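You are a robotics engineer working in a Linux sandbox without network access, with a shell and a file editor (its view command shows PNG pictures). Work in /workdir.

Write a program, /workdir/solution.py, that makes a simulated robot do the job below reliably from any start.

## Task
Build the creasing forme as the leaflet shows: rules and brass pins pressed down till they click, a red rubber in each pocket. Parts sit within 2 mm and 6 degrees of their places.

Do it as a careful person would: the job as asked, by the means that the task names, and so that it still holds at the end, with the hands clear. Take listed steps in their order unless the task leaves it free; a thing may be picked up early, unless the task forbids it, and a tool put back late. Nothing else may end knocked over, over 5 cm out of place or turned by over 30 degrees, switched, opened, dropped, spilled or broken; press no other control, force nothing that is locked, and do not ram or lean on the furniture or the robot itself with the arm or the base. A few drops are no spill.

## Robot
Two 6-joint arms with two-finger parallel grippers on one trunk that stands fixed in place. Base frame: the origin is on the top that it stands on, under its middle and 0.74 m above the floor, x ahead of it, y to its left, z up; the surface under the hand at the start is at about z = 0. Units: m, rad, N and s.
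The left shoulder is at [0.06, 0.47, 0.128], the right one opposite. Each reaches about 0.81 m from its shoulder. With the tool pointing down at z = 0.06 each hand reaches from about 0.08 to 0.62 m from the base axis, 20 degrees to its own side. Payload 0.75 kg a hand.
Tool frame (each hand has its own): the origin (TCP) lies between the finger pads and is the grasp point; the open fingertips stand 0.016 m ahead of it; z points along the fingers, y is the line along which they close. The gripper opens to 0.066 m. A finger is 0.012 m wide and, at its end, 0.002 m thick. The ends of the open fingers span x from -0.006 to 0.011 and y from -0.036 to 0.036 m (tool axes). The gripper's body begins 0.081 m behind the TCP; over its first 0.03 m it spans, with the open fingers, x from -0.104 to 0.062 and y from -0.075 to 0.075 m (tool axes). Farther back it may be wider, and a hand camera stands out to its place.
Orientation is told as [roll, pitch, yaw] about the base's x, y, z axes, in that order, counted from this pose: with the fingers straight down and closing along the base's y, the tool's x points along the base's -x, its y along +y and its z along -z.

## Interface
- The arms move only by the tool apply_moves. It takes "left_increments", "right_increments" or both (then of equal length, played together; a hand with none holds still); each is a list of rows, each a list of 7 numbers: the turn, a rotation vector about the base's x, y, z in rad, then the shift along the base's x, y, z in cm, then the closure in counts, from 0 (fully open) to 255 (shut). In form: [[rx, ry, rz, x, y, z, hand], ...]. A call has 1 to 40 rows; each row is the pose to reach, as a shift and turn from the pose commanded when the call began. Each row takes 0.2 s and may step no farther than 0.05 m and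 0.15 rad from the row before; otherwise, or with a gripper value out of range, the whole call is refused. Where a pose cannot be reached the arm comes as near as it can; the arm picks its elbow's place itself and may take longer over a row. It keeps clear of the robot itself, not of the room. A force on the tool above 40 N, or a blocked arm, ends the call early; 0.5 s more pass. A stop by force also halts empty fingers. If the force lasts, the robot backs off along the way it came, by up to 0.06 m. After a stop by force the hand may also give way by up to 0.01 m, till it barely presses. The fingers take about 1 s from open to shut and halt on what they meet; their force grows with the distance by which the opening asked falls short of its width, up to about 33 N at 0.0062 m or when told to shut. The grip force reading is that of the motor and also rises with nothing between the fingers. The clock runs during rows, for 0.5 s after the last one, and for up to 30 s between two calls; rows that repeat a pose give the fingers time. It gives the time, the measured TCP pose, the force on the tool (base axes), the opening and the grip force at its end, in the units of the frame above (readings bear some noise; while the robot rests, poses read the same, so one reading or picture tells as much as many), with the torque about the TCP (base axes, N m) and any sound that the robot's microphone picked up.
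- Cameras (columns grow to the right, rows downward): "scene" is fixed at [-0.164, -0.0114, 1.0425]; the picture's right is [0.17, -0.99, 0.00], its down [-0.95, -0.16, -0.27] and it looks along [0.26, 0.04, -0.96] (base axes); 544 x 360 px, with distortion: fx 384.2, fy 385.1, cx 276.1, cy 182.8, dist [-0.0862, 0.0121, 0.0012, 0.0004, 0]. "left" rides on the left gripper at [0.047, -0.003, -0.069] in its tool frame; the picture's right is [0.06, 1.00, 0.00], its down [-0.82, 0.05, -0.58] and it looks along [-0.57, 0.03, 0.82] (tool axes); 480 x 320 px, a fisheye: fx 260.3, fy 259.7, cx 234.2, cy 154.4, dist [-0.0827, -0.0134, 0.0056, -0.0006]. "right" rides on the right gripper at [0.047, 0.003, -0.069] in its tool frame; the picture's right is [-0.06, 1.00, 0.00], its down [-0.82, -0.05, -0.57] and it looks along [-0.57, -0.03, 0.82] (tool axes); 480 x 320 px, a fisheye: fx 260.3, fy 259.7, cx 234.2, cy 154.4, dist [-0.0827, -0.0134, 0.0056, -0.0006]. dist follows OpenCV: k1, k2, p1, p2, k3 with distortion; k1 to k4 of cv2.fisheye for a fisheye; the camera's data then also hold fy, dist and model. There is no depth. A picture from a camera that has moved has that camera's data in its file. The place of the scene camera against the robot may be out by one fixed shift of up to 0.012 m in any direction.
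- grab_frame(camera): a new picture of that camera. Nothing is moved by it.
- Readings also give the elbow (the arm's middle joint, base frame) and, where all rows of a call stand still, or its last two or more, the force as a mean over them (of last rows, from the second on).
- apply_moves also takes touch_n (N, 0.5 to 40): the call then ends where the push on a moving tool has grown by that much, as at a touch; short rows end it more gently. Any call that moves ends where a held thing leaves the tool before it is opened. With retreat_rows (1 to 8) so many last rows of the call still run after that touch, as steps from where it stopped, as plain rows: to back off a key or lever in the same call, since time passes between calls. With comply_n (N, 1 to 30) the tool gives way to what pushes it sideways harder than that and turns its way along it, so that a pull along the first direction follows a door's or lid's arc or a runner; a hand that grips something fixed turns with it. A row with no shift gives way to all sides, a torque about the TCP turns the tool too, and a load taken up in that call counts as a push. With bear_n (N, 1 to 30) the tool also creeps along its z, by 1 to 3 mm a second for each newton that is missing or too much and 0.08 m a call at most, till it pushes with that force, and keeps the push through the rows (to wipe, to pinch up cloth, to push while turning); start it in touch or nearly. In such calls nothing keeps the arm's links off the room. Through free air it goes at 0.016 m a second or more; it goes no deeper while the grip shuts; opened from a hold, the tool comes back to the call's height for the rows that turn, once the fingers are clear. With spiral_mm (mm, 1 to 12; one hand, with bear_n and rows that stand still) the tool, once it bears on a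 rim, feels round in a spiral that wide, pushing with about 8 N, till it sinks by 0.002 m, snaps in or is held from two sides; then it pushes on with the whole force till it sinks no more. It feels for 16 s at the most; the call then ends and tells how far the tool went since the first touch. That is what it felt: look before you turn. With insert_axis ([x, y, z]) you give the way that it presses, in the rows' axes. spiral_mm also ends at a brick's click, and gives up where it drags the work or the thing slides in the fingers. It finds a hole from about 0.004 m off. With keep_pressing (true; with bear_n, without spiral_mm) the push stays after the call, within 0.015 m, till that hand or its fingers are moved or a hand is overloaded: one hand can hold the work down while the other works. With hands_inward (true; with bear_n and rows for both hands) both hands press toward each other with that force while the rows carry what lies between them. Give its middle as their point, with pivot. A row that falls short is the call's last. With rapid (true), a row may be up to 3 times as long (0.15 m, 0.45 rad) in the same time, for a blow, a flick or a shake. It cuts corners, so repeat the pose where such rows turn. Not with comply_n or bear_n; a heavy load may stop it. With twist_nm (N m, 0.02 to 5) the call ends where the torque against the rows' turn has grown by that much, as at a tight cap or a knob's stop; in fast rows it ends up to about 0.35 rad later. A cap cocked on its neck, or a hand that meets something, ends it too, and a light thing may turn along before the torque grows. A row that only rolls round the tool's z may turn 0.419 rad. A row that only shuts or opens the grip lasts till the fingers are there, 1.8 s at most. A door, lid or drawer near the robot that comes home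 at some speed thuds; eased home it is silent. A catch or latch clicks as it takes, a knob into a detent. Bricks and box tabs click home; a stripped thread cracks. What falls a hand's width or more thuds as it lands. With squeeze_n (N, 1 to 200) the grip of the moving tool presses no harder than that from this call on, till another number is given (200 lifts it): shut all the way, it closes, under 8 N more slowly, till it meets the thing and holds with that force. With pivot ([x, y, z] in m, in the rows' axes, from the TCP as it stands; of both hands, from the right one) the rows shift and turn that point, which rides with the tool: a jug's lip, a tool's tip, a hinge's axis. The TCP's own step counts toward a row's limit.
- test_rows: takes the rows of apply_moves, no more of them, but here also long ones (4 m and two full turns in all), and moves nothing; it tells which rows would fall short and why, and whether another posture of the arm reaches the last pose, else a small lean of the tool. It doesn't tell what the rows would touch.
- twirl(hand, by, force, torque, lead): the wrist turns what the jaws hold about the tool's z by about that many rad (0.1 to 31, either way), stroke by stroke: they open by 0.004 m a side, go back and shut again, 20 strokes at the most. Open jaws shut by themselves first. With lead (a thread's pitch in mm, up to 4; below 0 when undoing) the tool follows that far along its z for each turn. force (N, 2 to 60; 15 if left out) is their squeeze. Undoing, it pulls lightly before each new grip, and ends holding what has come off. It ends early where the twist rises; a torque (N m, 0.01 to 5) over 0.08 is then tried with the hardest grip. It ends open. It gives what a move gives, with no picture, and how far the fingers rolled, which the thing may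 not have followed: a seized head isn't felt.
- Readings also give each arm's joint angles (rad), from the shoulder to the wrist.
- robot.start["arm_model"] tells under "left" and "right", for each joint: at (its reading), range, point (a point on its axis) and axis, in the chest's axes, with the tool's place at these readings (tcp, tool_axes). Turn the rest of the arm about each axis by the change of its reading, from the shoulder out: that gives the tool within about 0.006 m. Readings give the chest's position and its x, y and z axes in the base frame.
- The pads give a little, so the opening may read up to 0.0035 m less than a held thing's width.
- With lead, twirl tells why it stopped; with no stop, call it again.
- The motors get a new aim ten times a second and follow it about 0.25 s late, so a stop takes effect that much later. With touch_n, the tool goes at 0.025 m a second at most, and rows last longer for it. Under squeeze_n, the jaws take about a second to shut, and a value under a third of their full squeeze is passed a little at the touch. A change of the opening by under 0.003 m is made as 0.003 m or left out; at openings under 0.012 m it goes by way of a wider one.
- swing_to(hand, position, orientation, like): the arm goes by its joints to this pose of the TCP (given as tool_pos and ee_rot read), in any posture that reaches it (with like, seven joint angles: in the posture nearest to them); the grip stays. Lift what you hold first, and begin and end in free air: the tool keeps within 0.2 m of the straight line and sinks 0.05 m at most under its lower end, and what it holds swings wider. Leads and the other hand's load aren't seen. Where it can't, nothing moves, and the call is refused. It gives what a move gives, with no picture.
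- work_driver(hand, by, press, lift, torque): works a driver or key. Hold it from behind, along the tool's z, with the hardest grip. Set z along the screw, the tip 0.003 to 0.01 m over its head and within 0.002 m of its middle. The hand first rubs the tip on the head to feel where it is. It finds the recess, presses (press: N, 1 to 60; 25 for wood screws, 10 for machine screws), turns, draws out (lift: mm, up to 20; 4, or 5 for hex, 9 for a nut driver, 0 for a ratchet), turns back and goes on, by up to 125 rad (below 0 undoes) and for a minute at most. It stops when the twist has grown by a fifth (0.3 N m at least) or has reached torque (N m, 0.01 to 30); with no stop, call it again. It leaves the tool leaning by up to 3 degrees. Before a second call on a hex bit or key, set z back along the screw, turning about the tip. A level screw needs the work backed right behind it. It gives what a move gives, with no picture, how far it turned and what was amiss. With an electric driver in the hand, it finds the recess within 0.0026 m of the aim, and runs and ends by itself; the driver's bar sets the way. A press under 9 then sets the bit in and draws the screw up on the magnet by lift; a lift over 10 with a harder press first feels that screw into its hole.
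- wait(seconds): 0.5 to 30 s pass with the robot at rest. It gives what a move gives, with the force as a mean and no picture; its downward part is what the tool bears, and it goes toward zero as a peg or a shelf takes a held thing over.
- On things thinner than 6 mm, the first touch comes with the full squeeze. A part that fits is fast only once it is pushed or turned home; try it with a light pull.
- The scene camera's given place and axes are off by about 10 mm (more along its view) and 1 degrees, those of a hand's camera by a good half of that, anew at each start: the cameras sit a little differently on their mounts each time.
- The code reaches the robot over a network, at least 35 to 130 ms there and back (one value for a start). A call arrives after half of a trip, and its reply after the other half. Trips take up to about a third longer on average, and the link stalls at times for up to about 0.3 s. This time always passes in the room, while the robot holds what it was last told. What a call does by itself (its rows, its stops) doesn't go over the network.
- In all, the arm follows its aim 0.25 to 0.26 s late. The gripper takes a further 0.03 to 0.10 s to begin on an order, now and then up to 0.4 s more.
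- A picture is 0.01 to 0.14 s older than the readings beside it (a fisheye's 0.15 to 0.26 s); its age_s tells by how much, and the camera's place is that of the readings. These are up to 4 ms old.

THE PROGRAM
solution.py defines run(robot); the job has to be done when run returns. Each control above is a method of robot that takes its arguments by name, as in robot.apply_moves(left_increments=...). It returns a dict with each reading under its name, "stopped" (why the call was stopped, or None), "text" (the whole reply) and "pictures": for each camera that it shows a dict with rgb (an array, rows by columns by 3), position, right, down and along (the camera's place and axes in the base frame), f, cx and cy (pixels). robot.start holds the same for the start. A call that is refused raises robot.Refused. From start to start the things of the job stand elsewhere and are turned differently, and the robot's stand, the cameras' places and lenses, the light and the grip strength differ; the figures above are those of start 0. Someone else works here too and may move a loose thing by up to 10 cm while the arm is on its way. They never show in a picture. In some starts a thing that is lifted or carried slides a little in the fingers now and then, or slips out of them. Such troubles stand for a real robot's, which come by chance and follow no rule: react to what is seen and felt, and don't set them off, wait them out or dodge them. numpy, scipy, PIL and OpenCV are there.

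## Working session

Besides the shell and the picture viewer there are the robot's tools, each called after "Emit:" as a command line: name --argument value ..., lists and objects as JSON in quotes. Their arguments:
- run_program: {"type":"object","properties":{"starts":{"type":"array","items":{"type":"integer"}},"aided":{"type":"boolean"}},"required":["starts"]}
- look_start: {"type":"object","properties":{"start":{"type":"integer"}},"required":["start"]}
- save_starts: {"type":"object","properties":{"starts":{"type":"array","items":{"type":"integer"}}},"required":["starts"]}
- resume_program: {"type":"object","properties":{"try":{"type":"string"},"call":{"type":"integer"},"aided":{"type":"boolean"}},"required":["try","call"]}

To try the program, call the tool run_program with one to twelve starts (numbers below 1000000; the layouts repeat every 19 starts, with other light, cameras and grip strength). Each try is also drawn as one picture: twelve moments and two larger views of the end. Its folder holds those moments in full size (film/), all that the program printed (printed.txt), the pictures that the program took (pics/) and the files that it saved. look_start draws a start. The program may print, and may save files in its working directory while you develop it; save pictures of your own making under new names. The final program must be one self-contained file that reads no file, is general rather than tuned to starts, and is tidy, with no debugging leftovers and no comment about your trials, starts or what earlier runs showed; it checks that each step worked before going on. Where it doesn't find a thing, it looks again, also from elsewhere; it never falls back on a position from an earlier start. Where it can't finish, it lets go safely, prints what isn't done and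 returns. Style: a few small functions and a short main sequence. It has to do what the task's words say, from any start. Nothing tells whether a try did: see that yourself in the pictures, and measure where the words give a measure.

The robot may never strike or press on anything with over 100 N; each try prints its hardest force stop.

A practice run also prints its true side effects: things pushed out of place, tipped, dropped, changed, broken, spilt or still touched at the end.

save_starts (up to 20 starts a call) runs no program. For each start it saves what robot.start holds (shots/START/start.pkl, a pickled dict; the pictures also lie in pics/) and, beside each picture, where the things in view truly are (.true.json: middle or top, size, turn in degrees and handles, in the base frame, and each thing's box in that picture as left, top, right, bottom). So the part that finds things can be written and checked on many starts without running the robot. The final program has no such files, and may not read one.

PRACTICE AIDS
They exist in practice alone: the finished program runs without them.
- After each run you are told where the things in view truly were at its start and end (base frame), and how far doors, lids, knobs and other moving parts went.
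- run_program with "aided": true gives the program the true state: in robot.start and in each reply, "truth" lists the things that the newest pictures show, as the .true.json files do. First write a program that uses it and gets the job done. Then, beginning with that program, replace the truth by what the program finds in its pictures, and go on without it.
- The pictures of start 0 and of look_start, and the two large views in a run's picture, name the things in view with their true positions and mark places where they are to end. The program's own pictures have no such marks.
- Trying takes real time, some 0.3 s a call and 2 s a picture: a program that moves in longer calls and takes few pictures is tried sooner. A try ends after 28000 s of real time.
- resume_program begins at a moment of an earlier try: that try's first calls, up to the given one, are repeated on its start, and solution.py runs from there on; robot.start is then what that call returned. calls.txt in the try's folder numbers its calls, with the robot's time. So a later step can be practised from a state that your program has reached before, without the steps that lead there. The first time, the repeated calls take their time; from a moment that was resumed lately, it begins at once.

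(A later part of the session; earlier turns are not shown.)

View /workdir/start0/pics/000_scene.png

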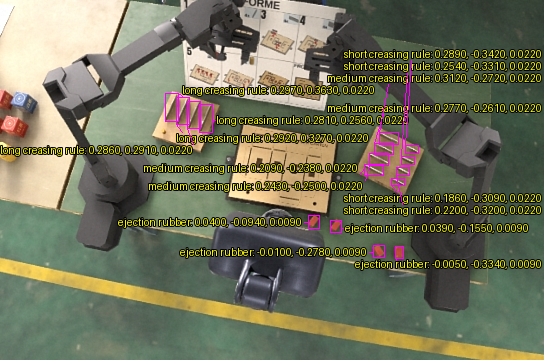

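```bash
cd /workdir && for s in 13 14; do echo == $s; grep -n -B14 -A3 'LOST' runs/026_start$s/out.txt | cut -c1-210; done
```

```text
== 13
52-      push 9.2 [  0.3   -0.09   0.07   0.02   0.07 -11.06] [-3.1, -11.5, 6.6]  long c [0.175, 0.0, 0.018] y90 t1 [0.006, 0.03] dz18.9
53-      push 14.9 [  0.03  -0.03   0.07  -0.08  -0.39 -11.68] [-3.7, -15.0, 9.2]  long c [0.175, 0.0, 0.018] y90 t0 [0.006, 0.03] dz18.2
54-    * 102.2 heard: snap
55-      push 23.3 [  0.2    0.2    0.08  -0.08  -0.04 -11.95] [-0.2, -2.2, 19.4] snap long c [0.175, 0.0, 0.017] y90 t0 [0.005, 0.028] dz19.0
56-  pushed 23.3 sunk 12.0 snap long c [0.175, 0.0, 0.017] y90 t0 [0.005, 0.028] dz19.0
57-  placed 0 snap long c [0.175, 0.0, 0.017] y90 t0 [0.005, 0.028] dz63.7
58-checkpoint 82
59-long rule [('right', 0.1, 0, array([0., 0.]))] 106.0
60-      sight rack of long rules 222 0.82 [ 0.05 -0.23  0.22  0.97  0.19 -1.27]
61-      sight rack of long rules 182 0.77 [-0.01 -0.13  0.06  0.25  0.37  0.64]
62-      sight rack of long rules 165 0.75 [-0.1   0.17 -0.   -0.74 -0.31 -0.05]
63-      sight rack of long rules 143 0.68 [-0.42  0.4   0.    0.15  0.23 -0.07]
64-  pick long rule [ 0.17  0.29  0.25  0.75 -0.97  0.65] opening 0.0016
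65-    * 116.8 stopped in row 6 (right hand): the held thing left the tool; the commanded pose is now the measured one
66:LOST? long rule 0.0 [ 0.21 -0.33  0.1 ] snap [([0.175, 0.0, 0.017], 90.0, 0, [0.005, 0.028]), ([0.217, -0.327, 0.022], 59.0, 0, [0.01, 0.033]), ([0.235, -0.295, 0.022], 59.0, 0, [0.01, 0.033]), ([0.254, -0.2
67-TROUBLE stopped in row 6 (right hand): the held thing left the tool; the commanded pose is now the measured one
68-checkpoint 96
69-survey rack of long rules 243 0.71 0.81 [197, 88] [   0.05   -0.05   58.27  237.65 -319.87   21.2 ]
--
185-    stage [-2.19  0.38 -4.42] medium [0.09, -0.13, 0.028] y90 t6 [0.013, 0.042] dz22.4
186-      sight forme 199 0.99 [ 0.01  0.05  0.03 -0.47 -0.1  -0.3 ]
187-    stage [ 0.56 -0.04 -2.66] medium [0.09, -0.128, 0.03] y90 t12 [0.013, 0.046] dz22.5
188-      sight forme 159 0.99 [-0.02  0.01 -0.1  -0.08  0.44  0.43]
189-    stage [ 0.97 -0.19 -5.5 ] medium [0.09, -0.129, 0.023] y90 t6 [0.009, 0.038] dz23.9
190-      push 1.5 [-0.01 -0.23  0.02 -0.97 -0.19 -5.39] [0.5, 15.6, 0.9]  medium [0.09, -0.129, 0.023] y90 t6 [0.009, 0.038] dz23.9
191-      sight forme 160 0.99 [ 0.14  0.08  0.06  0.27  0.35 -0.88]
192-      push 3.2 [ 0.    0.04 -0.02 -1.02 -0.19 -5.49] [-0.6, 22.2, 5.9]  medium [0.09, -0.129, 0.023] y90 t5 [0.009, 0.038] dz24.7
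193-      sight forme 159 0.99 [-0.07 -0.05 -0.01 -0.   -0.28  0.62]
194-      push 5.9 [ 0.04  0.08 -0.04 -1.04 -0.19 -5.54] [0.6, 17.4, 11.6]  medium [0.09, -0.129, 0.023] y90 t5 [0.009, 0.037] dz24.1
195-      sight forme 159 0.99 [-0.    0.04  0.04 -0.14 -0.13 -0.26]
196-      push 9.8 [ 0.05  0.14 -0.02 -1.05 -0.18 -5.59] [-1.9, 19.9, 11.4]  medium [0.09, -0.129, 0.023] y90 t5 [0.009, 0.037] dz24.3
197-  pushed 9.8 sunk 5.6  medium [0.09, -0.129, 0.023] y90 t5 [0.009, 0.037] dz24.3
198-    * 292.5 stopped in row 5 (left hand): the held thing left the tool; the commanded pose is now the measured one
199:LOST? medium rule 0.0 [ 0.09 -0.12  0.08]  [([0.16, 0.165, 0.022], 97.0, 0, [0.01, 0.033]), ([0.124, 0.161, 0.022], 97.0, 0, [0.01, 0.033]), ([0.088, 0.157, 0.022], 97.0, 0, [0.01, 0.033]), ([0.09, -0.129, 
200-TROUBLE stopped in row 5 (left hand): the held thing left the tool; the commanded pose is now the measured one
201-checkpoint 266
202-medium rule [('right', 2.8, 28, array([-70.,  85.]))] 239.9
== 14
449-      sight forme 180 0.86 [ 0.1   0.24  0.01 -1.12  0.24 -1.46]
450-      sight forme 172 0.86 [ 0.05 -0.16  0.06  1.04 -0.04  0.16]
451-      sight forme 133 0.86 [-0.15 -0.03 -0.06 -0.68 -0.04  1.02]
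452-  tamp [-0.01 -0.46 -0.35  0.75 -0.98  1.88] medium [0.081, -0.134, 0.029] y90 t1 [0.017, 0.04] dz28.8
453-      sight forme 240 0.92 [ 0.12  0.08  0.    0.43  0.03 -1.25]
454-  hold 8 [ 0.    0.   -0.    2.83 -0.    0.  ] medium [0.083, -0.135, 0.052] y90 t2 [0.04, 0.065] dz30.3
455-      sight forme 262 0.90 [-0.02 -0.09 -0.06  0.61 -0.39  1.54]
456-      sight forme 258 0.92 [0.07 0.09 0.05 0.07 0.03 0.26]
457-      sight forme 238 0.89 [-0.12 -0.01  0.02 -0.12 -0.15  0.39]
458-      sight forme 223 0.88 [ 0.01 -0.08 -0.11 -0.86 -0.16  0.38]
459-      sight forme 245 0.91 [ 0.04  0.1   0.02  0.29  0.3  -0.65]
460-  enter 5 4 [ 1 -1] q2 0.95 miss [-0.1   0.58  4.15]
461-    * 575.6 stopped in row 9 (left hand): the held thing left the tool; the commanded pose is now the measured one
462-  failed stopped in row 9 (left hand): the held thing left the tool; the commanded pose is now the measured one
463:LOST? medium rule 0.0 [ 0.08 -0.12  0.05]  [([0.185, 0.168, 0.022], 69.0, 0, [0.01, 0.033]), ([0.151, 0.181, 0.022], 69.0, 0, [0.01, 0.033]), ([0.09, -0.13, 0.018], 90.0, 0, [0.006, 0.03]), ([0.128, -0.13, 
464-TROUBLE stopped in row 9 (left hand): the held thing left the tool; the commanded pose is now the measured one
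465-checkpoint 603
466-medium rule [('left', 2.3, 20, array([-70.,  85.]))] 580.0
```

```bash
cd /workdir && grep -n -e TROUBLE -e LOST -e failed -e '\*' -e 'NOT CL' runs/026_start7/out.txt | grep -v 'heard: snap$' | cut -c1-220; tail -1 runs/026_start7/out.txt
```

```text
1:    * 3.0 head pan, tilt: [0.033, 1.103]
2:    * 5.8 head pan, tilt: [0.033, 1.103]
3:    * 10.0 head pan, tilt: [0.033, 1.103]
5:    * 13.5 head pan, tilt: [0.033, 1.103]
8:    * 17.3 head pan, tilt: [0.033, 1.103]
10:    * 21.3 head pan, tilt: [0.033, 1.103]
12:    * 23.9 head pan, tilt: [0.033, 1.103]
15:    * 27.5 head pan, tilt: [0.033, 1.103]
16:    * 30.9 head pan, tilt: [0.033, 1.103]
18:    * 34.8 head pan, tilt: [0.033, 1.103]
21:    * 38.6 head pan, tilt: [0.033, 1.103]
23:    * 42.6 head pan, tilt: [0.033, 1.103]
25:    * 45.1 head pan, tilt: [0.033, 1.103]
29:    * 49.1 head pan, tilt: [0.033, 1.103]
30:    * 52.4 head pan, tilt: [0.033, 1.103]
33:    * 57.8 head pan, tilt: [0.033, 1.103]
34:    * 60.4 head pan, tilt: [0.033, 1.103]
37:    * 66.0 head pan, tilt: [0.033, 1.103]
39:    * 67.4 head pan, tilt: [0.033, 1.103]
41:    * 68.7 head pan, tilt: [0.033, 1.103]
43:    * 70.1 head pan, tilt: [0.033, 1.103]
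45:    * 71.4 head pan, tilt: [0.033, 1.103]
47:    * 73.4 head pan, tilt: [0.033, 1.103]
48:    * 76.9 head pan, tilt: [0.033, 1.103]
51:    * 78.2 head pan, tilt: [0.033, 1.103]
53:    * 79.6 head pan, tilt: [0.033, 1.103]
55:    * 81.1 head pan, tilt: [0.033, 1.103]
57:    * 83.5 head pan, tilt: [0.033, 1.103]
60:    * 85.5 head pan, tilt: [0.033, 1.103]
61:    * 86.7 head pan, tilt: [0.033, 1.103]
64:    * 88.2 head pan, tilt: [0.033, 1.103]
66:    * 89.8 head pan, tilt: [0.033, 1.103]
68:    * 91.2 head pan, tilt: [0.033, 1.103]
71:    * 93.7 head pan, tilt: [0.033, 1.103]
74:    * 96.1 head pan, tilt: [0.033, 1.103]
77:    * 98.0 head pan, tilt: [0.033, 1.103]
80:  failed the corner slid over the seat
81:    * 99.8 head pan, tilt: [0.033, 1.103]
82:    * 101.2 head pan, tilt: [0.033, 1.103]
85:    * 102.6 head pan, tilt: [0.033, 1.103]
87:    * 104.1 head pan, tilt: [0.033, 1.103]
89:    * 105.5 head pan, tilt: [0.033, 1.103]
91:    * 107.9 head pan, tilt: [0.033, 1.103]
94:    * 109.8 head pan, tilt: [0.033, 1.103]
95:    * 111.2 head pan, tilt: [0.033, 1.103]
98:    * 112.8 head pan, tilt: [0.033, 1.103]
100:    * 114.3 head pan, tilt: [0.033, 1.103]
102:    * 115.7 head pan, tilt: [0.033, 1.103]
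105:    * 118.2 head pan, tilt: [0.033, 1.103]
108:    * 120.6 head pan, tilt: [0.033, 1.103]
111:    * 122.4 head pan, tilt: [0.033, 1.103]
114:  failed the corner slid over the seat
115:    * 124.3 head pan, tilt: [0.033, 1.103]
116:    * 125.8 head pan, tilt: [0.033, 1.103]
119:    * 127.1 head pan, tilt: [0.033, 1.103]
121:    * 128.7 head pan, tilt: [0.033, 1.103]
123:    * 131.1 head pan, tilt: [0.033, 1.103]
126:    * 133.1 head pan, tilt: [0.033, 1.103]
127:    * 134.5 head pan, tilt: [0.033, 1.103]
130:    * 136.2 head pan, tilt: [0.033, 1.103]
132:    * 137.8 head pan, tilt: [0.033, 1.103]
134:    * 139.2 head pan, tilt: [0.033, 1.103]
137:    * 141.7 head pan, tilt: [0.033, 1.103]
140:    * 144.1 head pan, tilt: [0.033, 1.103]
143:    * 146.1 head pan, tilt: [0.033, 1.103]
146:  failed the corner slid over the seat
147:    * 147.8 head pan, tilt: [0.033, 1.103]
148:    * 149.2 head pan, tilt: [0.033, 1.103]
151:    * 150.6 head pan, tilt: [0.033, 1.103]
153:    * 151.9 head pan, tilt: [0.033, 1.103]
155:    * 154.1 head pan, tilt: [0.033, 1.103]
158:    * 156.1 head pan, tilt: [0.033, 1.103]
159:    * 157.3 head pan, tilt: [0.033, 1.103]
162:    * 158.9 head pan, tilt: [0.033, 1.103]
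164:    * 160.4 head pan, tilt: [0.033, 1.103]
166:    * 161.8 head pan, tilt: [0.033, 1.103]
169:    * 164.3 head pan, tilt: [0.033, 1.103]
172:    * 166.7 head pan, tilt: [0.033, 1.103]
175:    * 168.5 head pan, tilt: [0.033, 1.103]
178:    * 170.4 head pan, tilt: [0.033, 1.103]
182:    * 171.8 head pan, tilt: [0.033, 1.103]
185:    * 173.1 head pan, tilt: [0.033, 1.103]
188:    * 174.5 head pan, tilt: [0.033, 1.103]
191:    * 175.8 head pan, tilt: [0.033, 1.103]
193:    * 177.1 head pan, tilt: [0.033, 1.103]
195:    * 178.3 head pan, tilt: [0.033, 1.103]
197:    * 179.5 head pan, tilt: [0.033, 1.103]
200:    * 180.5 head pan, tilt: [0.033, 1.103]
201:    * 181.7 head pan, tilt: [0.033, 1.103]
202:    * 183.3 head pan, tilt: [0.033, 1.103]
204:    * 187.2 head pan, tilt: [0.033, 1.103]
206:    * 188.6 head pan, tilt: [0.033, 1.103]
208:    * 189.9 head pan, tilt: [0.033, 1.103]
211:    * 191.1 head pan, tilt: [0.033, 1.103]
214:    * 193.3 head pan, tilt: [0.033, 1.103]
215:    * 195.1 head pan, tilt: [0.033, 1.103]
219:    * 199.0 head pan, tilt: [0.033, 1.103]
221:    * 200.6 head pan, tilt: [0.033, 1.103]
223:    * 201.9 head pan, tilt: [0.033, 1.103]
225:    * 203.2 head pan, tilt: [0.033, 1.103]
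227:    * 204.6 head pan, tilt: [0.033, 1.103]
229:    * 206.4 head pan, tilt: [0.033, 1.103]
230:    * 209.4 head pan, tilt: [0.033, 1.103]
233:    * 210.8 head pan, tilt: [0.033, 1.103]
235:    * 212.3 head pan, tilt: [0.033, 1.103]
237:    * 213.7 head pan, tilt: [0.033, 1.103]
239:    * 216.1 head pan, tilt: [0.033, 1.103]
242:    * 218.0 head pan, tilt: [0.033, 1.103]
243:    * 219.2 head pan, tilt: [0.033, 1.103]
246:    * 220.8 head pan, tilt: [0.033, 1.103]
248:    * 222.3 head pan, tilt: [0.033, 1.103]
250:    * 223.7 head pan, tilt: [0.033, 1.103]
252:    * 225.2 head pan, tilt: [0.033, 1.103]
255:    * 228.0 head pan, tilt: [0.033, 1.103]
258:    * 230.4 head pan, tilt: [0.033, 1.103]
261:    * 232.1 head pan, tilt: [0.033, 1.103]
264:    * 234.1 head pan, tilt: [0.033, 1.103]
268:    * 235.4 head pan, tilt: [0.033, 1.103]
274:    * 237.6 head pan, tilt: [0.033, 1.103]
275:    * 238.8 head pan, tilt: [0.033, 1.103]
276:    * 240.6 head pan, tilt: [0.033, 1.103]
280:    * 243.3 head pan, tilt: [0.033, 1.103]
282:    * 244.8 head pan, tilt: [0.033, 1.103]
284:    * 246.2 head pan, tilt: [0.033, 1.103]
286:    * 247.5 head pan, tilt: [0.033, 1.103]
288:    * 248.9 head pan, tilt: [0.033, 1.103]
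290:    * 250.7 head pan, tilt: [0.033, 1.103]
291:    * 253.3 head pan, tilt: [0.033, 1.103]
294:    * 254.7 head pan, tilt: [0.033, 1.103]
296:    * 256.0 head pan, tilt: [0.033, 1.103]
298:    * 258.2 head pan, tilt: [0.033, 1.103]
301:    * 260.1 head pan, tilt: [0.033, 1.103]
302:    * 261.4 head pan, tilt: [0.033, 1.103]
305:    * 262.9 head pan, tilt: [0.033, 1.103]
307:    * 264.5 head pan, tilt: [0.033, 1.103]
309:    * 265.8 head pan, tilt: [0.033, 1.103]
312:    * 268.4 head pan, tilt: [0.033, 1.103]
315:    * 270.7 head pan, tilt: [0.033, 1.103]
318:    * 272.5 head pan, tilt: [0.033, 1.103]
321:    * 274.4 head pan, tilt: [0.033, 1.103]
325:    * 275.8 head pan, tilt: [0.033, 1.103]
328:    * 277.2 head pan, tilt: [0.033, 1.103]
331:    * 278.5 head pan, tilt: [0.033, 1.103]
333:    * 279.7 head pan, tilt: [0.033, 1.103]
335:    * 280.9 head pan, tilt: [0.033, 1.103]
340:    * 283.0 head pan, tilt: [0.033, 1.103]
341:    * 284.2 head pan, tilt: [0.033, 1.103]
342:    * 286.0 head pan, tilt: [0.033, 1.103]
346:    * 291.7 head pan, tilt: [0.033, 1.103]
348:    * 293.2 head pan, tilt: [0.033, 1.103]
350:    * 294.8 head pan, tilt: [0.033, 1.103]
352:    * 296.1 head pan, tilt: [0.033, 1.103]
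354:    * 297.4 head pan, tilt: [0.033, 1.103]
356:    * 299.4 head pan, tilt: [0.033, 1.103]
357:    * 305.2 head pan, tilt: [0.033, 1.103]
360:    * 306.6 head pan, tilt: [0.033, 1.103]
362:    * 307.9 head pan, tilt: [0.033, 1.103]
364:    * 309.3 head pan, tilt: [0.033, 1.103]
366:    * 311.4 head pan, tilt: [0.033, 1.103]
369:    * 313.4 head pan, tilt: [0.033, 1.103]
370:    * 314.6 head pan, tilt: [0.033, 1.103]
373:    * 316.1 head pan, tilt: [0.033, 1.103]
375:    * 317.7 head pan, tilt: [0.033, 1.103]
377:    * 319.0 head pan, tilt: [0.033, 1.103]
380:    * 321.6 head pan, tilt: [0.033, 1.103]
383:    * 323.9 head pan, tilt: [0.033, 1.103]
386:    * 325.9 head pan, tilt: [0.033, 1.103]
389:  failed the corner slid over the seat
390:    * 327.7 head pan, tilt: [0.033, 1.103]
391:    * 328.9 head pan, tilt: [0.033, 1.103]
394:    * 330.4 head pan, tilt: [0.033, 1.103]
396:    * 332.0 head pan, tilt: [0.033, 1.103]
398:    * 334.3 head pan, tilt: [0.033, 1.103]
401:    * 336.3 head pan, tilt: [0.033, 1.103]
402:    * 337.5 head pan, tilt: [0.033, 1.103]
405:    * 339.3 head pan, tilt: [0.033, 1.103]
407:    * 340.6 head pan, tilt: [0.033, 1.103]
409:    * 342.0 head pan, tilt: [0.033, 1.103]
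412:    * 344.3 head pan, tilt: [0.033, 1.103]
415:    * 346.7 head pan, tilt: [0.033, 1.103]
418:    * 348.4 head pan, tilt: [0.033, 1.103]
421:  failed the corner slid over the seat
422:    * 350.2 head pan, tilt: [0.033, 1.103]
423:    * 351.4 head pan, tilt: [0.033, 1.103]
426:    * 353.0 head pan, tilt: [0.033, 1.103]
428:    * 355.1 head pan, tilt: [0.033, 1.103]
431:    * 357.1 head pan, tilt: [0.033, 1.103]
432:    * 358.3 head pan, tilt: [0.033, 1.103]
435:    * 359.9 head pan, tilt: [0.033, 1.103]
437:    * 361.4 head pan, tilt: [0.033, 1.103]
439:    * 362.8 head pan, tilt: [0.033, 1.103]
442:    * 365.3 head pan, tilt: [0.033, 1.103]
445:    * 367.7 head pan, tilt: [0.033, 1.103]
448:    * 369.6 head pan, tilt: [0.033, 1.103]
451:  failed the corner slid over the seat
452:    * 371.4 head pan, tilt: [0.033, 1.103]
453:    * 372.6 head pan, tilt: [0.033, 1.103]
456:    * 374.2 head pan, tilt: [0.033, 1.103]
458:    * 376.3 head pan, tilt: [0.033, 1.103]
461:    * 378.3 head pan, tilt: [0.033, 1.103]
462:    * 379.5 head pan, tilt: [0.033, 1.103]
465:    * 381.1 head pan, tilt: [0.033, 1.103]
467:    * 382.6 head pan, tilt: [0.033, 1.103]
469:    * 384.0 head pan, tilt: [0.033, 1.103]
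472:    * 386.5 head pan, tilt: [0.033, 1.103]
475:    * 388.9 head pan, tilt: [0.033, 1.103]
478:    * 390.7 head pan, tilt: [0.033, 1.103]
481:    * 392.8 head pan, tilt: [0.033, 1.103]
484:  failed the corner slid over the seat
485:    * 394.7 head pan, tilt: [0.033, 1.103]
486:    * 395.9 head pan, tilt: [0.033, 1.103]
489:    * 397.5 head pan, tilt: [0.033, 1.103]
491:    * 399.6 head pan, tilt: [0.033, 1.103]
494:    * 401.6 head pan, tilt: [0.033, 1.103]
495:    * 402.8 head pan, tilt: [0.033, 1.103]
498:    * 404.4 head pan, tilt: [0.033, 1.103]
500:    * 405.9 head pan, tilt: [0.033, 1.103]
502:    * 407.3 head pan, tilt: [0.033, 1.103]
505:    * 409.8 head pan, tilt: [0.033, 1.103]
508:    * 412.2 head pan, tilt: [0.033, 1.103]
511:    * 414.1 head pan, tilt: [0.033, 1.103]
514:    * 416.3 head pan, tilt: [0.033, 1.103]
518:    * 417.7 head pan, tilt: [0.033, 1.103]
521:    * 419.0 head pan, tilt: [0.033, 1.103]
523:    * 420.2 head pan, tilt: [0.033, 1.103]
525:    * 421.4 head pan, tilt: [0.033, 1.103]
527:    * 422.7 head pan, tilt: [0.033, 1.103]
530:    * 423.7 head pan, tilt: [0.033, 1.103]
531:    * 424.9 head pan, tilt: [0.033, 1.103]
532:    * 426.5 head pan, tilt: [0.033, 1.103]
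534:    * 430.4 head pan, tilt: [0.033, 1.103]
536:    * 431.8 head pan, tilt: [0.033, 1.103]
538:    * 433.1 head pan, tilt: [0.033, 1.103]
541:    * 434.3 head pan, tilt: [0.033, 1.103]
542:    * 435.7 head pan, tilt: [0.033, 1.103]
546:    * 437.9 head pan, tilt: [0.033, 1.103]
547:    * 439.8 head pan, tilt: [0.033, 1.103]
551:    * 444.1 head pan, tilt: [0.033, 1.103]
552:    * 448.1 head pan, tilt: [0.033, 1.103]
554:    * 449.6 head pan, tilt: [0.033, 1.103]
556:    * 451.5 head pan, tilt: [0.033, 1.103]
557:TROUBLE the rack of short rules was not seen
559:    * 455.4 head pan, tilt: [0.033, 1.103]
560:    * 458.7 head pan, tilt: [0.033, 1.103]
563:    * 465.2 head pan, tilt: [0.033, 1.103]
565:    * 466.6 head pan, tilt: [0.033, 1.103]
567:    * 468.0 head pan, tilt: [0.033, 1.103]
569:    * 469.3 head pan, tilt: [0.033, 1.103]
571:    * 470.7 head pan, tilt: [0.033, 1.103]
573:    * 472.0 head pan, tilt: [0.033, 1.103]
575:    * 473.8 head pan, tilt: [0.033, 1.103]
576:    * 476.4 head pan, tilt: [0.033, 1.103]
579:    * 477.8 head pan, tilt: [0.033, 1.103]
581:    * 479.2 head pan, tilt: [0.033, 1.103]
583:    * 481.3 head pan, tilt: [0.033, 1.103]
586:    * 483.3 head pan, tilt: [0.033, 1.103]
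587:    * 484.5 head pan, tilt: [0.033, 1.103]
590:    * 486.1 head pan, tilt: [0.033, 1.103]
592:    * 487.6 head pan, tilt: [0.033, 1.103]
594:    * 488.9 head pan, tilt: [0.033, 1.103]
597:    * 491.3 head pan, tilt: [0.033, 1.103]
600:    * 493.6 head pan, tilt: [0.033, 1.103]
603:    * 495.4 head pan, tilt: [0.033, 1.103]
606:    * 497.6 head pan, tilt: [0.033, 1.103]
610:    * 498.9 head pan, tilt: [0.033, 1.103]
615:    * 501.0 head pan, tilt: [0.033, 1.103]
616:    * 502.2 head pan, tilt: [0.033, 1.103]
617:    * 504.0 head pan, tilt: [0.033, 1.103]
621:    * 506.9 head pan, tilt: [0.033, 1.103]
623:    * 508.5 head pan, tilt: [0.033, 1.103]
625:    * 509.9 head pan, tilt: [0.033, 1.103]
627:    * 511.2 head pan, tilt: [0.033, 1.103]
629:    * 512.7 head pan, tilt: [0.033, 1.103]
631:    * 514.1 head pan, tilt: [0.033, 1.103]
633:    * 515.7 head pan, tilt: [0.033, 1.103]
634:    * 518.5 head pan, tilt: [0.033, 1.103]
637:    * 519.9 head pan, tilt: [0.033, 1.103]
639:    * 522.0 head pan, tilt: [0.033, 1.103]
642:    * 524.0 head pan, tilt: [0.033, 1.103]
643:    * 525.2 head pan, tilt: [0.033, 1.103]
646:    * 526.8 head pan, tilt: [0.033, 1.103]
648:    * 528.3 head pan, tilt: [0.033, 1.103]
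650:    * 529.8 head pan, tilt: [0.033, 1.103]
652:    * 531.4 head pan, tilt: [0.033, 1.103]
654:    * 533.0 head pan, tilt: [0.033, 1.103]
657:    * 535.5 head pan, tilt: [0.033, 1.103]
660:    * 537.7 head pan, tilt: [0.033, 1.103]
663:    * 539.6 head pan, tilt: [0.033, 1.103]
666:    * 541.8 head pan, tilt: [0.033, 1.103]
673:    * 543.9 head pan, tilt: [0.033, 1.103]
674:    * 545.2 head pan, tilt: [0.033, 1.103]
675:    * 547.0 head pan, tilt: [0.033, 1.103]
679:    * 549.9 head pan, tilt: [0.033, 1.103]
681:    * 551.5 head pan, tilt: [0.033, 1.103]
683:    * 552.9 head pan, tilt: [0.033, 1.103]
685:    * 554.2 head pan, tilt: [0.033, 1.103]
687:    * 555.6 head pan, tilt: [0.033, 1.103]
689:    * 557.5 head pan, tilt: [0.033, 1.103]
690:    * 560.5 head pan, tilt: [0.033, 1.103]
693:    * 562.1 head pan, tilt: [0.033, 1.103]
695:    * 563.6 head pan, tilt: [0.033, 1.103]
697:    * 566.0 head pan, tilt: [0.033, 1.103]
700:    * 567.9 head pan, tilt: [0.033, 1.103]
701:    * 569.1 head pan, tilt: [0.033, 1.103]
704:    * 570.7 head pan, tilt: [0.033, 1.103]
706:    * 572.2 head pan, tilt: [0.033, 1.103]
708:    * 573.6 head pan, tilt: [0.033, 1.103]
711:    * 576.0 head pan, tilt: [0.033, 1.103]
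714:    * 578.1 head pan, tilt: [0.033, 1.103]
717:    * 580.0 head pan, tilt: [0.033, 1.103]
720:    * 582.2 head pan, tilt: [0.033, 1.103]
724:    * 583.6 head pan, tilt: [0.033, 1.103]
730:    * 585.7 head pan, tilt: [0.033, 1.103]
731:    * 586.9 head pan, tilt: [0.033, 1.103]
732:    * 588.8 head pan, tilt: [0.033, 1.103]
736:    * 594.6 head pan, tilt: [0.033, 1.103]
738:    * 596.2 head pan, tilt: [0.033, 1.103]
740:    * 597.5 head pan, tilt: [0.033, 1.103]
742:    * 598.9 head pan, tilt: [0.033, 1.103]
744:    * 600.2 head pan, tilt: [0.033, 1.103]
746:    * 602.0 head pan, tilt: [0.033, 1.103]
747:    * 608.1 head pan, tilt: [0.033, 1.103]
< truncated lines 323-652 >
...lt: [0.033, 1.103]
1499:    * 1146.5 head pan, tilt: [0.033, 1.103]
1501:    * 1148.1 head pan, tilt: [0.033, 1.103]
1503:    * 1150.5 head pan, tilt: [0.033, 1.103]
1506:    * 1152.4 head pan, tilt: [0.033, 1.103]
1507:    * 1153.6 head pan, tilt: [0.033, 1.103]
1510:    * 1155.4 head pan, tilt: [0.033, 1.103]
1512:    * 1156.9 head pan, tilt: [0.033, 1.103]
1514:    * 1158.3 head pan, tilt: [0.033, 1.103]
1517:    * 1160.6 head pan, tilt: [0.033, 1.103]
1520:    * 1162.8 head pan, tilt: [0.033, 1.103]
1523:    * 1164.7 head pan, tilt: [0.033, 1.103]
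1526:    * 1166.9 head pan, tilt: [0.033, 1.103]
1530:    * 1168.2 head pan, tilt: [0.033, 1.103]
1535:    * 1170.3 head pan, tilt: [0.033, 1.103]
1536:    * 1171.5 head pan, tilt: [0.033, 1.103]
1537:    * 1173.3 head pan, tilt: [0.033, 1.103]
1541:    * 1176.0 head pan, tilt: [0.033, 1.103]
1543:    * 1177.5 head pan, tilt: [0.033, 1.103]
1545:    * 1178.8 head pan, tilt: [0.033, 1.103]
1547:    * 1180.2 head pan, tilt: [0.033, 1.103]
1549:    * 1181.5 head pan, tilt: [0.033, 1.103]
1551:    * 1183.3 head pan, tilt: [0.033, 1.103]
1552:    * 1186.8 head pan, tilt: [0.033, 1.103]
1555:    * 1188.3 head pan, tilt: [0.033, 1.103]
1557:    * 1189.6 head pan, tilt: [0.033, 1.103]
1559:    * 1191.8 head pan, tilt: [0.033, 1.103]
1562:    * 1193.7 head pan, tilt: [0.033, 1.103]
1563:    * 1194.9 head pan, tilt: [0.033, 1.103]
1566:    * 1196.7 head pan, tilt: [0.033, 1.103]
1568:    * 1198.2 head pan, tilt: [0.033, 1.103]
1570:    * 1199.8 head pan, tilt: [0.033, 1.103]
1573:    * 1202.4 head pan, tilt: [0.033, 1.103]
1576:    * 1204.5 head pan, tilt: [0.033, 1.103]
1579:    * 1206.5 head pan, tilt: [0.033, 1.103]
1582:    * 1208.6 head pan, tilt: [0.033, 1.103]
1586:    * 1210.0 head pan, tilt: [0.033, 1.103]
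1592:    * 1212.1 head pan, tilt: [0.033, 1.103]
1593:    * 1213.3 head pan, tilt: [0.033, 1.103]
1594:    * 1215.3 head pan, tilt: [0.033, 1.103]
1598:    * 1218.6 head pan, tilt: [0.033, 1.103]
1600:    * 1220.1 head pan, tilt: [0.033, 1.103]
1602:    * 1221.5 head pan, tilt: [0.033, 1.103]
1604:    * 1222.8 head pan, tilt: [0.033, 1.103]
1606:    * 1224.1 head pan, tilt: [0.033, 1.103]
1608:    * 1226.0 head pan, tilt: [0.033, 1.103]
1609:    * 1229.0 head pan, tilt: [0.033, 1.103]
1612:    * 1230.5 head pan, tilt: [0.033, 1.103]
1614:    * 1232.7 head pan, tilt: [0.033, 1.103]
1617:    * 1234.6 head pan, tilt: [0.033, 1.103]
1618:    * 1235.8 head pan, tilt: [0.033, 1.103]
1621:    * 1237.6 head pan, tilt: [0.033, 1.103]
1623:    * 1239.2 head pan, tilt: [0.033, 1.103]
1625:    * 1240.5 head pan, tilt: [0.033, 1.103]
1628:    * 1242.9 head pan, tilt: [0.033, 1.103]
1631:    * 1245.0 head pan, tilt: [0.033, 1.103]
1634:  failed the corner slid over the seat
1635:    * 1247.0 head pan, tilt: [0.033, 1.103]
1636:    * 1248.6 head pan, tilt: [0.033, 1.103]
1639:    * 1249.9 head pan, tilt: [0.033, 1.103]
1641:    * 1252.1 head pan, tilt: [0.033, 1.103]
1644:    * 1254.2 head pan, tilt: [0.033, 1.103]
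1645:    * 1255.5 head pan, tilt: [0.033, 1.103]
1648:    * 1257.2 head pan, tilt: [0.033, 1.103]
1650:    * 1258.7 head pan, tilt: [0.033, 1.103]
1652:    * 1260.1 head pan, tilt: [0.033, 1.103]
1654:    * 1261.7 head pan, tilt: [0.033, 1.103]
1656:    * 1263.0 head pan, tilt: [0.033, 1.103]
1659:    * 1265.6 head pan, tilt: [0.033, 1.103]
1662:  failed the corner slid over the seat
1663:    * 1267.5 head pan, tilt: [0.033, 1.103]
1664:    * 1269.1 head pan, tilt: [0.033, 1.103]
1667:    * 1270.7 head pan, tilt: [0.033, 1.103]
1669:    * 1272.8 head pan, tilt: [0.033, 1.103]
1672:    * 1274.8 head pan, tilt: [0.033, 1.103]
1673:    * 1276.0 head pan, tilt: [0.033, 1.103]
1676:    * 1277.7 head pan, tilt: [0.033, 1.103]
1678:    * 1279.3 head pan, tilt: [0.033, 1.103]
1680:    * 1280.6 head pan, tilt: [0.033, 1.103]
1683:    * 1283.0 head pan, tilt: [0.033, 1.103]
1686:    * 1285.1 head pan, tilt: [0.033, 1.103]
1689:    * 1287.1 head pan, tilt: [0.033, 1.103]
1692:  failed the corner slid over the seat
1693:    * 1288.8 head pan, tilt: [0.033, 1.103]
1694:    * 1290.4 head pan, tilt: [0.033, 1.103]
1697:    * 1292.0 head pan, tilt: [0.033, 1.103]
1699:    * 1293.3 head pan, tilt: [0.033, 1.103]
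1701:    * 1294.9 head pan, tilt: [0.033, 1.103]
1703:    * 1297.2 head pan, tilt: [0.033, 1.103]
1706:    * 1299.2 head pan, tilt: [0.033, 1.103]
1707:    * 1300.4 head pan, tilt: [0.033, 1.103]
1710:    * 1302.3 head pan, tilt: [0.033, 1.103]
1712:    * 1303.7 head pan, tilt: [0.033, 1.103]
1714:    * 1305.0 head pan, tilt: [0.033, 1.103]
1717:    * 1307.4 head pan, tilt: [0.033, 1.103]
1720:    * 1309.5 head pan, tilt: [0.033, 1.103]
1723:    * 1311.3 head pan, tilt: [0.033, 1.103]
1726:    * 1313.5 head pan, tilt: [0.033, 1.103]
1730:    * 1314.8 head pan, tilt: [0.033, 1.103]
1733:    * 1316.3 head pan, tilt: [0.033, 1.103]
1738:    * 1318.4 head pan, tilt: [0.033, 1.103]
1739:    * 1319.6 head pan, tilt: [0.033, 1.103]
1740:    * 1321.5 head pan, tilt: [0.033, 1.103]
1743:    * 1325.3 head pan, tilt: [0.033, 1.103]
1744:    * 1329.1 head pan, tilt: [0.033, 1.103]
1747:    * 1333.1 head pan, tilt: [0.033, 1.103]
1749:    * 1334.5 head pan, tilt: [0.033, 1.103]
1751:    * 1335.8 head pan, tilt: [0.033, 1.103]
1753:    * 1337.2 head pan, tilt: [0.033, 1.103]
1755:    * 1339.6 head pan, tilt: [0.033, 1.103]
1757:    * 1341.5 head pan, tilt: [0.033, 1.103]
1758:    * 1344.6 head pan, tilt: [0.033, 1.103]
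1761:    * 1346.5 head pan, tilt: [0.033, 1.103]
1763:    * 1348.1 head pan, tilt: [0.033, 1.103]
1765:    * 1349.4 head pan, tilt: [0.033, 1.103]
1767:    * 1352.0 head pan, tilt: [0.033, 1.103]
1770:    * 1353.9 head pan, tilt: [0.033, 1.103]
1771:    * 1355.1 head pan, tilt: [0.033, 1.103]
1774:    * 1356.9 head pan, tilt: [0.033, 1.103]
1776:    * 1358.5 head pan, tilt: [0.033, 1.103]
1778:    * 1359.8 head pan, tilt: [0.033, 1.103]
1781:    * 1363.4 head pan, tilt: [0.033, 1.103]
1785:    * 1364.7 head pan, tilt: [0.033, 1.103]
1788:    * 1366.1 head pan, tilt: [0.033, 1.103]
1792:    * 1367.3 head pan, tilt: [0.033, 1.103]
1793:    * 1368.9 head pan, tilt: [0.033, 1.103]
1794:    * 1370.3 head pan, tilt: [0.033, 1.103]
1797:    * 1371.9 head pan, tilt: [0.033, 1.103]
1799:    * 1373.2 head pan, tilt: [0.033, 1.103]
1801:    * 1375.8 head pan, tilt: [0.033, 1.103]
1804:    * 1377.8 head pan, tilt: [0.033, 1.103]
1805:    * 1379.0 head pan, tilt: [0.033, 1.103]
1808:    * 1380.9 head pan, tilt: [0.033, 1.103]
1810:    * 1382.4 head pan, tilt: [0.033, 1.103]
1812:    * 1383.9 head pan, tilt: [0.033, 1.103]
1815:    * 1387.5 head pan, tilt: [0.033, 1.103]
1818:  failed the corner slid over the seat
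1819:    * 1389.4 head pan, tilt: [0.033, 1.103]
1820:    * 1390.8 head pan, tilt: [0.033, 1.103]
1823:    * 1392.4 head pan, tilt: [0.033, 1.103]
1825:    * 1393.7 head pan, tilt: [0.033, 1.103]
1827:    * 1395.3 head pan, tilt: [0.033, 1.103]
1829:    * 1397.6 head pan, tilt: [0.033, 1.103]
1832:    * 1399.6 head pan, tilt: [0.033, 1.103]
1833:    * 1400.8 head pan, tilt: [0.033, 1.103]
1836:    * 1402.6 head pan, tilt: [0.033, 1.103]
1838:    * 1404.1 head pan, tilt: [0.033, 1.103]
1840:    * 1405.5 head pan, tilt: [0.033, 1.103]
1842:    * 1407.0 head pan, tilt: [0.033, 1.103]
1844:    * 1408.3 head pan, tilt: [0.033, 1.103]
1847:    * 1412.1 head pan, tilt: [0.033, 1.103]
1851:    * 1413.7 head pan, tilt: [0.033, 1.103]
1853:    * 1414.9 head pan, tilt: [0.033, 1.103]
1856:    * 1415.7 head pan, tilt: [0.033, 1.103]
1857:    * 1416.9 head pan, tilt: [0.033, 1.103]
1858:    * 1418.5 head pan, tilt: [0.033, 1.103]
1861:    * 1422.5 head pan, tilt: [0.033, 1.103]
1862:    * 1426.7 head pan, tilt: [0.033, 1.103]
1865:    * 1430.0 head pan, tilt: [0.033, 1.103]
1867:    * 1431.4 head pan, tilt: [0.033, 1.103]
1869:    * 1432.7 head pan, tilt: [0.033, 1.103]
1871:    * 1434.0 head pan, tilt: [0.033, 1.103]
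1873:    * 1436.3 head pan, tilt: [0.033, 1.103]
1875:    * 1438.3 head pan, tilt: [0.033, 1.103]
1876:    * 1443.7 head pan, tilt: [0.033, 1.103]
1879:    * 1445.5 head pan, tilt: [0.033, 1.103]
1881:    * 1447.7 head pan, tilt: [0.033, 1.103]
1884:    * 1449.6 head pan, tilt: [0.033, 1.103]
1885:    * 1450.8 head pan, tilt: [0.033, 1.103]
1888:    * 1452.6 head pan, tilt: [0.033, 1.103]
1890:    * 1454.1 head pan, tilt: [0.033, 1.103]
1892:    * 1455.5 head pan, tilt: [0.033, 1.103]
1895:    * 1459.0 head pan, tilt: [0.033, 1.103]
1899:    * 1460.4 head pan, tilt: [0.033, 1.103]
1901:    * 1461.6 head pan, tilt: [0.033, 1.103]
1904:    * 1462.4 head pan, tilt: [0.033, 1.103]
1905:    * 1463.6 head pan, tilt: [0.033, 1.103]
1906:    * 1465.4 head pan, tilt: [0.033, 1.103]
1909:    * 1469.3 head pan, tilt: [0.033, 1.103]
1910:    * 1474.0 head pan, tilt: [0.033, 1.103]
1913:    * 1477.5 head pan, tilt: [0.033, 1.103]
1915:    * 1479.0 head pan, tilt: [0.033, 1.103]
1917:    * 1480.4 head pan, tilt: [0.033, 1.103]
1919:    * 1481.7 head pan, tilt: [0.033, 1.103]
1921:    * 1483.9 head pan, tilt: [0.033, 1.103]
1923:    * 1485.8 head pan, tilt: [0.033, 1.103]
1924:    * 1491.4 head pan, tilt: [0.033, 1.103]
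1927:    * 1493.1 head pan, tilt: [0.033, 1.103]
1929:    * 1494.5 head pan, tilt: [0.033, 1.103]
1931:    * 1496.6 head pan, tilt: [0.033, 1.103]
1934:    * 1498.6 head pan, tilt: [0.033, 1.103]
1935:    * 1499.8 head pan, tilt: [0.033, 1.103]
1938:    * 1501.6 head pan, tilt: [0.033, 1.103]
1940:    * 1503.1 head pan, tilt: [0.033, 1.103]
1942:    * 1504.5 head pan, tilt: [0.033, 1.103]
1945:    * 1508.0 head pan, tilt: [0.033, 1.103]
1949:    * 1509.4 head pan, tilt: [0.033, 1.103]
1952:    * 1510.7 head pan, tilt: [0.033, 1.103]
1955:    * 1512.3 head pan, tilt: [0.033, 1.103]
1957:    * 1513.5 head pan, tilt: [0.033, 1.103]
1960:    * 1514.3 head pan, tilt: [0.033, 1.103]
1961:    * 1515.5 head pan, tilt: [0.033, 1.103]
1962:    * 1517.1 head pan, tilt: [0.033, 1.103]
1965:    * 1520.8 head pan, tilt: [0.033, 1.103]
1966:    * 1525.3 head pan, tilt: [0.033, 1.103]
1969:    * 1529.0 head pan, tilt: [0.033, 1.103]
1971:    * 1530.3 head pan, tilt: [0.033, 1.103]
1973:    * 1531.7 head pan, tilt: [0.033, 1.103]
1975:    * 1533.1 head pan, tilt: [0.033, 1.103]
1977:    * 1535.0 head pan, tilt: [0.033, 1.103]
1979:    * 1536.8 head pan, tilt: [0.033, 1.103]
1980:    * 1539.2 head pan, tilt: [0.033, 1.103]
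1983:    * 1540.8 head pan, tilt: [0.033, 1.103]
1985:    * 1542.1 head pan, tilt: [0.033, 1.103]
1987:    * 1544.3 head pan, tilt: [0.033, 1.103]
1990:    * 1546.2 head pan, tilt: [0.033, 1.103]
1991:    * 1547.4 head pan, tilt: [0.033, 1.103]
1994:    * 1549.2 head pan, tilt: [0.033, 1.103]
1996:    * 1550.7 head pan, tilt: [0.033, 1.103]
1998:    * 1552.1 head pan, tilt: [0.033, 1.103]
2000:    * 1553.6 head pan, tilt: [0.033, 1.103]
2002:    * 1555.2 head pan, tilt: [0.033, 1.103]
2005:    * 1559.1 head pan, tilt: [0.033, 1.103]
2009:    * 1560.5 head pan, tilt: [0.033, 1.103]
2012:    * 1561.8 head pan, tilt: [0.033, 1.103]
2014:    * 1563.0 head pan, tilt: [0.033, 1.103]
2017:    * 1563.8 head pan, tilt: [0.033, 1.103]
2018:    * 1565.1 head pan, tilt: [0.033, 1.103]
2019:    * 1566.9 head pan, tilt: [0.033, 1.103]
2023:    * 1570.9 head pan, tilt: [0.033, 1.103]
2024:    * 1573.9 head pan, tilt: [0.033, 1.103]
2026:    * 1575.3 head pan, tilt: [0.033, 1.103]
2028:    * 1576.6 head pan, tilt: [0.033, 1.103]
2030:    * 1578.0 head pan, tilt: [0.033, 1.103]
2032:    * 1579.5 head pan, tilt: [0.033, 1.103]
2034:    * 1581.0 head pan, tilt: [0.033, 1.103]
2036:    * 1582.4 head pan, tilt: [0.033, 1.103]
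2038:    * 1584.3 head pan, tilt: [0.033, 1.103]
2039:    * 1587.5 head pan, tilt: [0.033, 1.103]
2042:    * 1589.3 head pan, tilt: [0.033, 1.103]
2044:    * 1590.6 head pan, tilt: [0.033, 1.103]
2046:    * 1592.0 head pan, tilt: [0.033, 1.103]
2049:    * 1595.7 head pan, tilt: [0.033, 1.103]
2053:    * 1597.3 head pan, tilt: [0.033, 1.103]
2056:    * 1598.7 head pan, tilt: [0.033, 1.103]
2060:    * 1599.8 head pan, tilt: [0.033, 1.103]
2061:    * 1601.4 head pan, tilt: [0.033, 1.103]
2062:    * 1602.8 head pan, tilt: [0.033, 1.103]
2065:    * 1604.6 head pan, tilt: [0.033, 1.103]
2067:    * 1605.9 head pan, tilt: [0.033, 1.103]
2069:    * 1607.3 head pan, tilt: [0.033, 1.103]
2072:    * 1610.6 head pan, tilt: [0.033, 1.103]
2076:    * 1612.0 head pan, tilt: [0.033, 1.103]
2079:    * 1613.4 head pan, tilt: [0.033, 1.103]
2082:    * 1615.0 head pan, tilt: [0.033, 1.103]
2085:    * 1616.3 head pan, tilt: [0.033, 1.103]
2088:    * 1617.7 head pan, tilt: [0.033, 1.103]
2091:    * 1619.0 head pan, tilt: [0.033, 1.103]
2094:    * 1620.4 head pan, tilt: [0.033, 1.103]
2097:    * 1621.7 head pan, tilt: [0.033, 1.103]
2099:    * 1622.9 head pan, tilt: [0.033, 1.103]
2101:    * 1624.1 head pan, tilt: [0.033, 1.103]
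2106:    * 1626.4 head pan, tilt: [0.033, 1.103]
2107:    * 1627.6 head pan, tilt: [0.033, 1.103]
2108:    * 1629.4 head pan, tilt: [0.033, 1.103]
2112:    * 1632.8 head pan, tilt: [0.033, 1.103]
2114:    * 1634.3 head pan, tilt: [0.033, 1.103]
2116:    * 1635.7 head pan, tilt: [0.033, 1.103]
2118:    * 1637.0 head pan, tilt: [0.033, 1.103]
2120:    * 1638.6 head pan, tilt: [0.033, 1.103]
2122:    * 1640.4 head pan, tilt: [0.033, 1.103]
2123:    * 1644.4 head pan, tilt: [0.033, 1.103]
2126:    * 1646.2 head pan, tilt: [0.033, 1.103]
2128:    * 1647.5 head pan, tilt: [0.033, 1.103]
2130:    * 1648.8 head pan, tilt: [0.033, 1.103]
2133:    * 1652.2 head pan, tilt: [0.033, 1.103]
2137:    * 1653.5 head pan, tilt: [0.033, 1.103]
2140:    * 1654.9 head pan, tilt: [0.033, 1.103]
2143:    * 1656.2 head pan, tilt: [0.033, 1.103]
2146:    * 1657.8 head pan, tilt: [0.033, 1.103]
2149:    * 1659.2 head pan, tilt: [0.033, 1.103]
2154:    * 1661.4 head pan, tilt: [0.033, 1.103]
2155:    * 1662.6 head pan, tilt: [0.033, 1.103]
2156:    * 1664.2 head pan, tilt: [0.033, 1.103]
2160:    * 1668.5 head pan, tilt: [0.033, 1.103]
2162:    * 1670.0 head pan, tilt: [0.033, 1.103]
2164:    * 1671.3 head pan, tilt: [0.033, 1.103]
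2166:    * 1672.7 head pan, tilt: [0.033, 1.103]
2168:    * 1674.2 head pan, tilt: [0.033, 1.103]
2170:    * 1676.0 head pan, tilt: [0.033, 1.103]
2171:    * 1678.9 head pan, tilt: [0.033, 1.103]
2174:    * 1680.6 head pan, tilt: [0.033, 1.103]
2176:    * 1682.0 head pan, tilt: [0.033, 1.103]
2178:    * 1683.3 head pan, tilt: [0.033, 1.103]
2180:    * 1684.6 head pan, tilt: [0.033, 1.103]
2183:    * 1688.0 head pan, tilt: [0.033, 1.103]
2187:    * 1689.5 head pan, tilt: [0.033, 1.103]
2190:    * 1690.9 head pan, tilt: [0.033, 1.103]
2193:    * 1692.2 head pan, tilt: [0.033, 1.103]
2196:    * 1693.6 head pan, tilt: [0.033, 1.103]
2202:    * 1696.0 head pan, tilt: [0.033, 1.103]
2203:    * 1697.2 head pan, tilt: [0.033, 1.103]
2204:    * 1698.8 head pan, tilt: [0.033, 1.103]
2206:    * 1702.4 head pan, tilt: [0.033, 1.103]
END [] ej:30/0 ej:30/0 ej:30/0 ej:30/0 lo:28/0 lo:28/0 lo:28/0 lo:28/0 me:28/0 me:28/0 me:28/0 me:40/14 sh:28/0 sh:28/0 sh:28/0 sh:28/0
```

```bash
cd /workdir && for f in runs/02[67]*/out.txt; do sed -i -e '/^    \* [0-9.]* head pan, tilt: \[[^]]*\]$/d' -e 's/head pan, tilt: \[[^]]*\]//' $f; done; grep -n -e TROUBLE -e LOST -e failed -e '\*' -e 'NOT CL' runs/026_start7/out.txt | grep -v -e 'heard: snap *$' -e 'slid over' | cut -c1-200 | head -20
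```

```text
323:TROUBLE the rack of short rules was not seen
513:    * 696.3  | stopped in row 4 (right hand): the force on the tool passed its limit at 41 N (the readings are from after the stop); the commanded pose is now the measured one
514:  press failed stopped in row 4 (right hand): the force on the tool passed its limit at 41 N (the readings are from after the stop); the commanded pose is now the measured one
515:  NOT CLICKED
558:    * 763.1  | stopped in row 4 (left hand): the force on the tool passed its limit at 41 N (the readings are from after the stop); the commanded pose is now the measured one
559:  press failed stopped in row 4 (left hand): the force on the tool passed its limit at 41 N (the readings are from after the stop); the commanded pose is now the measured one
560:  NOT CLICKED
619:    * 844.4  | stopped in row 4 (left hand): the force on the tool passed its limit at 40 N (the readings are from after the stop); the commanded pose is now the measured one
620:  press failed stopped in row 4 (left hand): the force on the tool passed its limit at 40 N (the readings are from after the stop); the commanded pose is now the measured one
621:  NOT CLICKED
```

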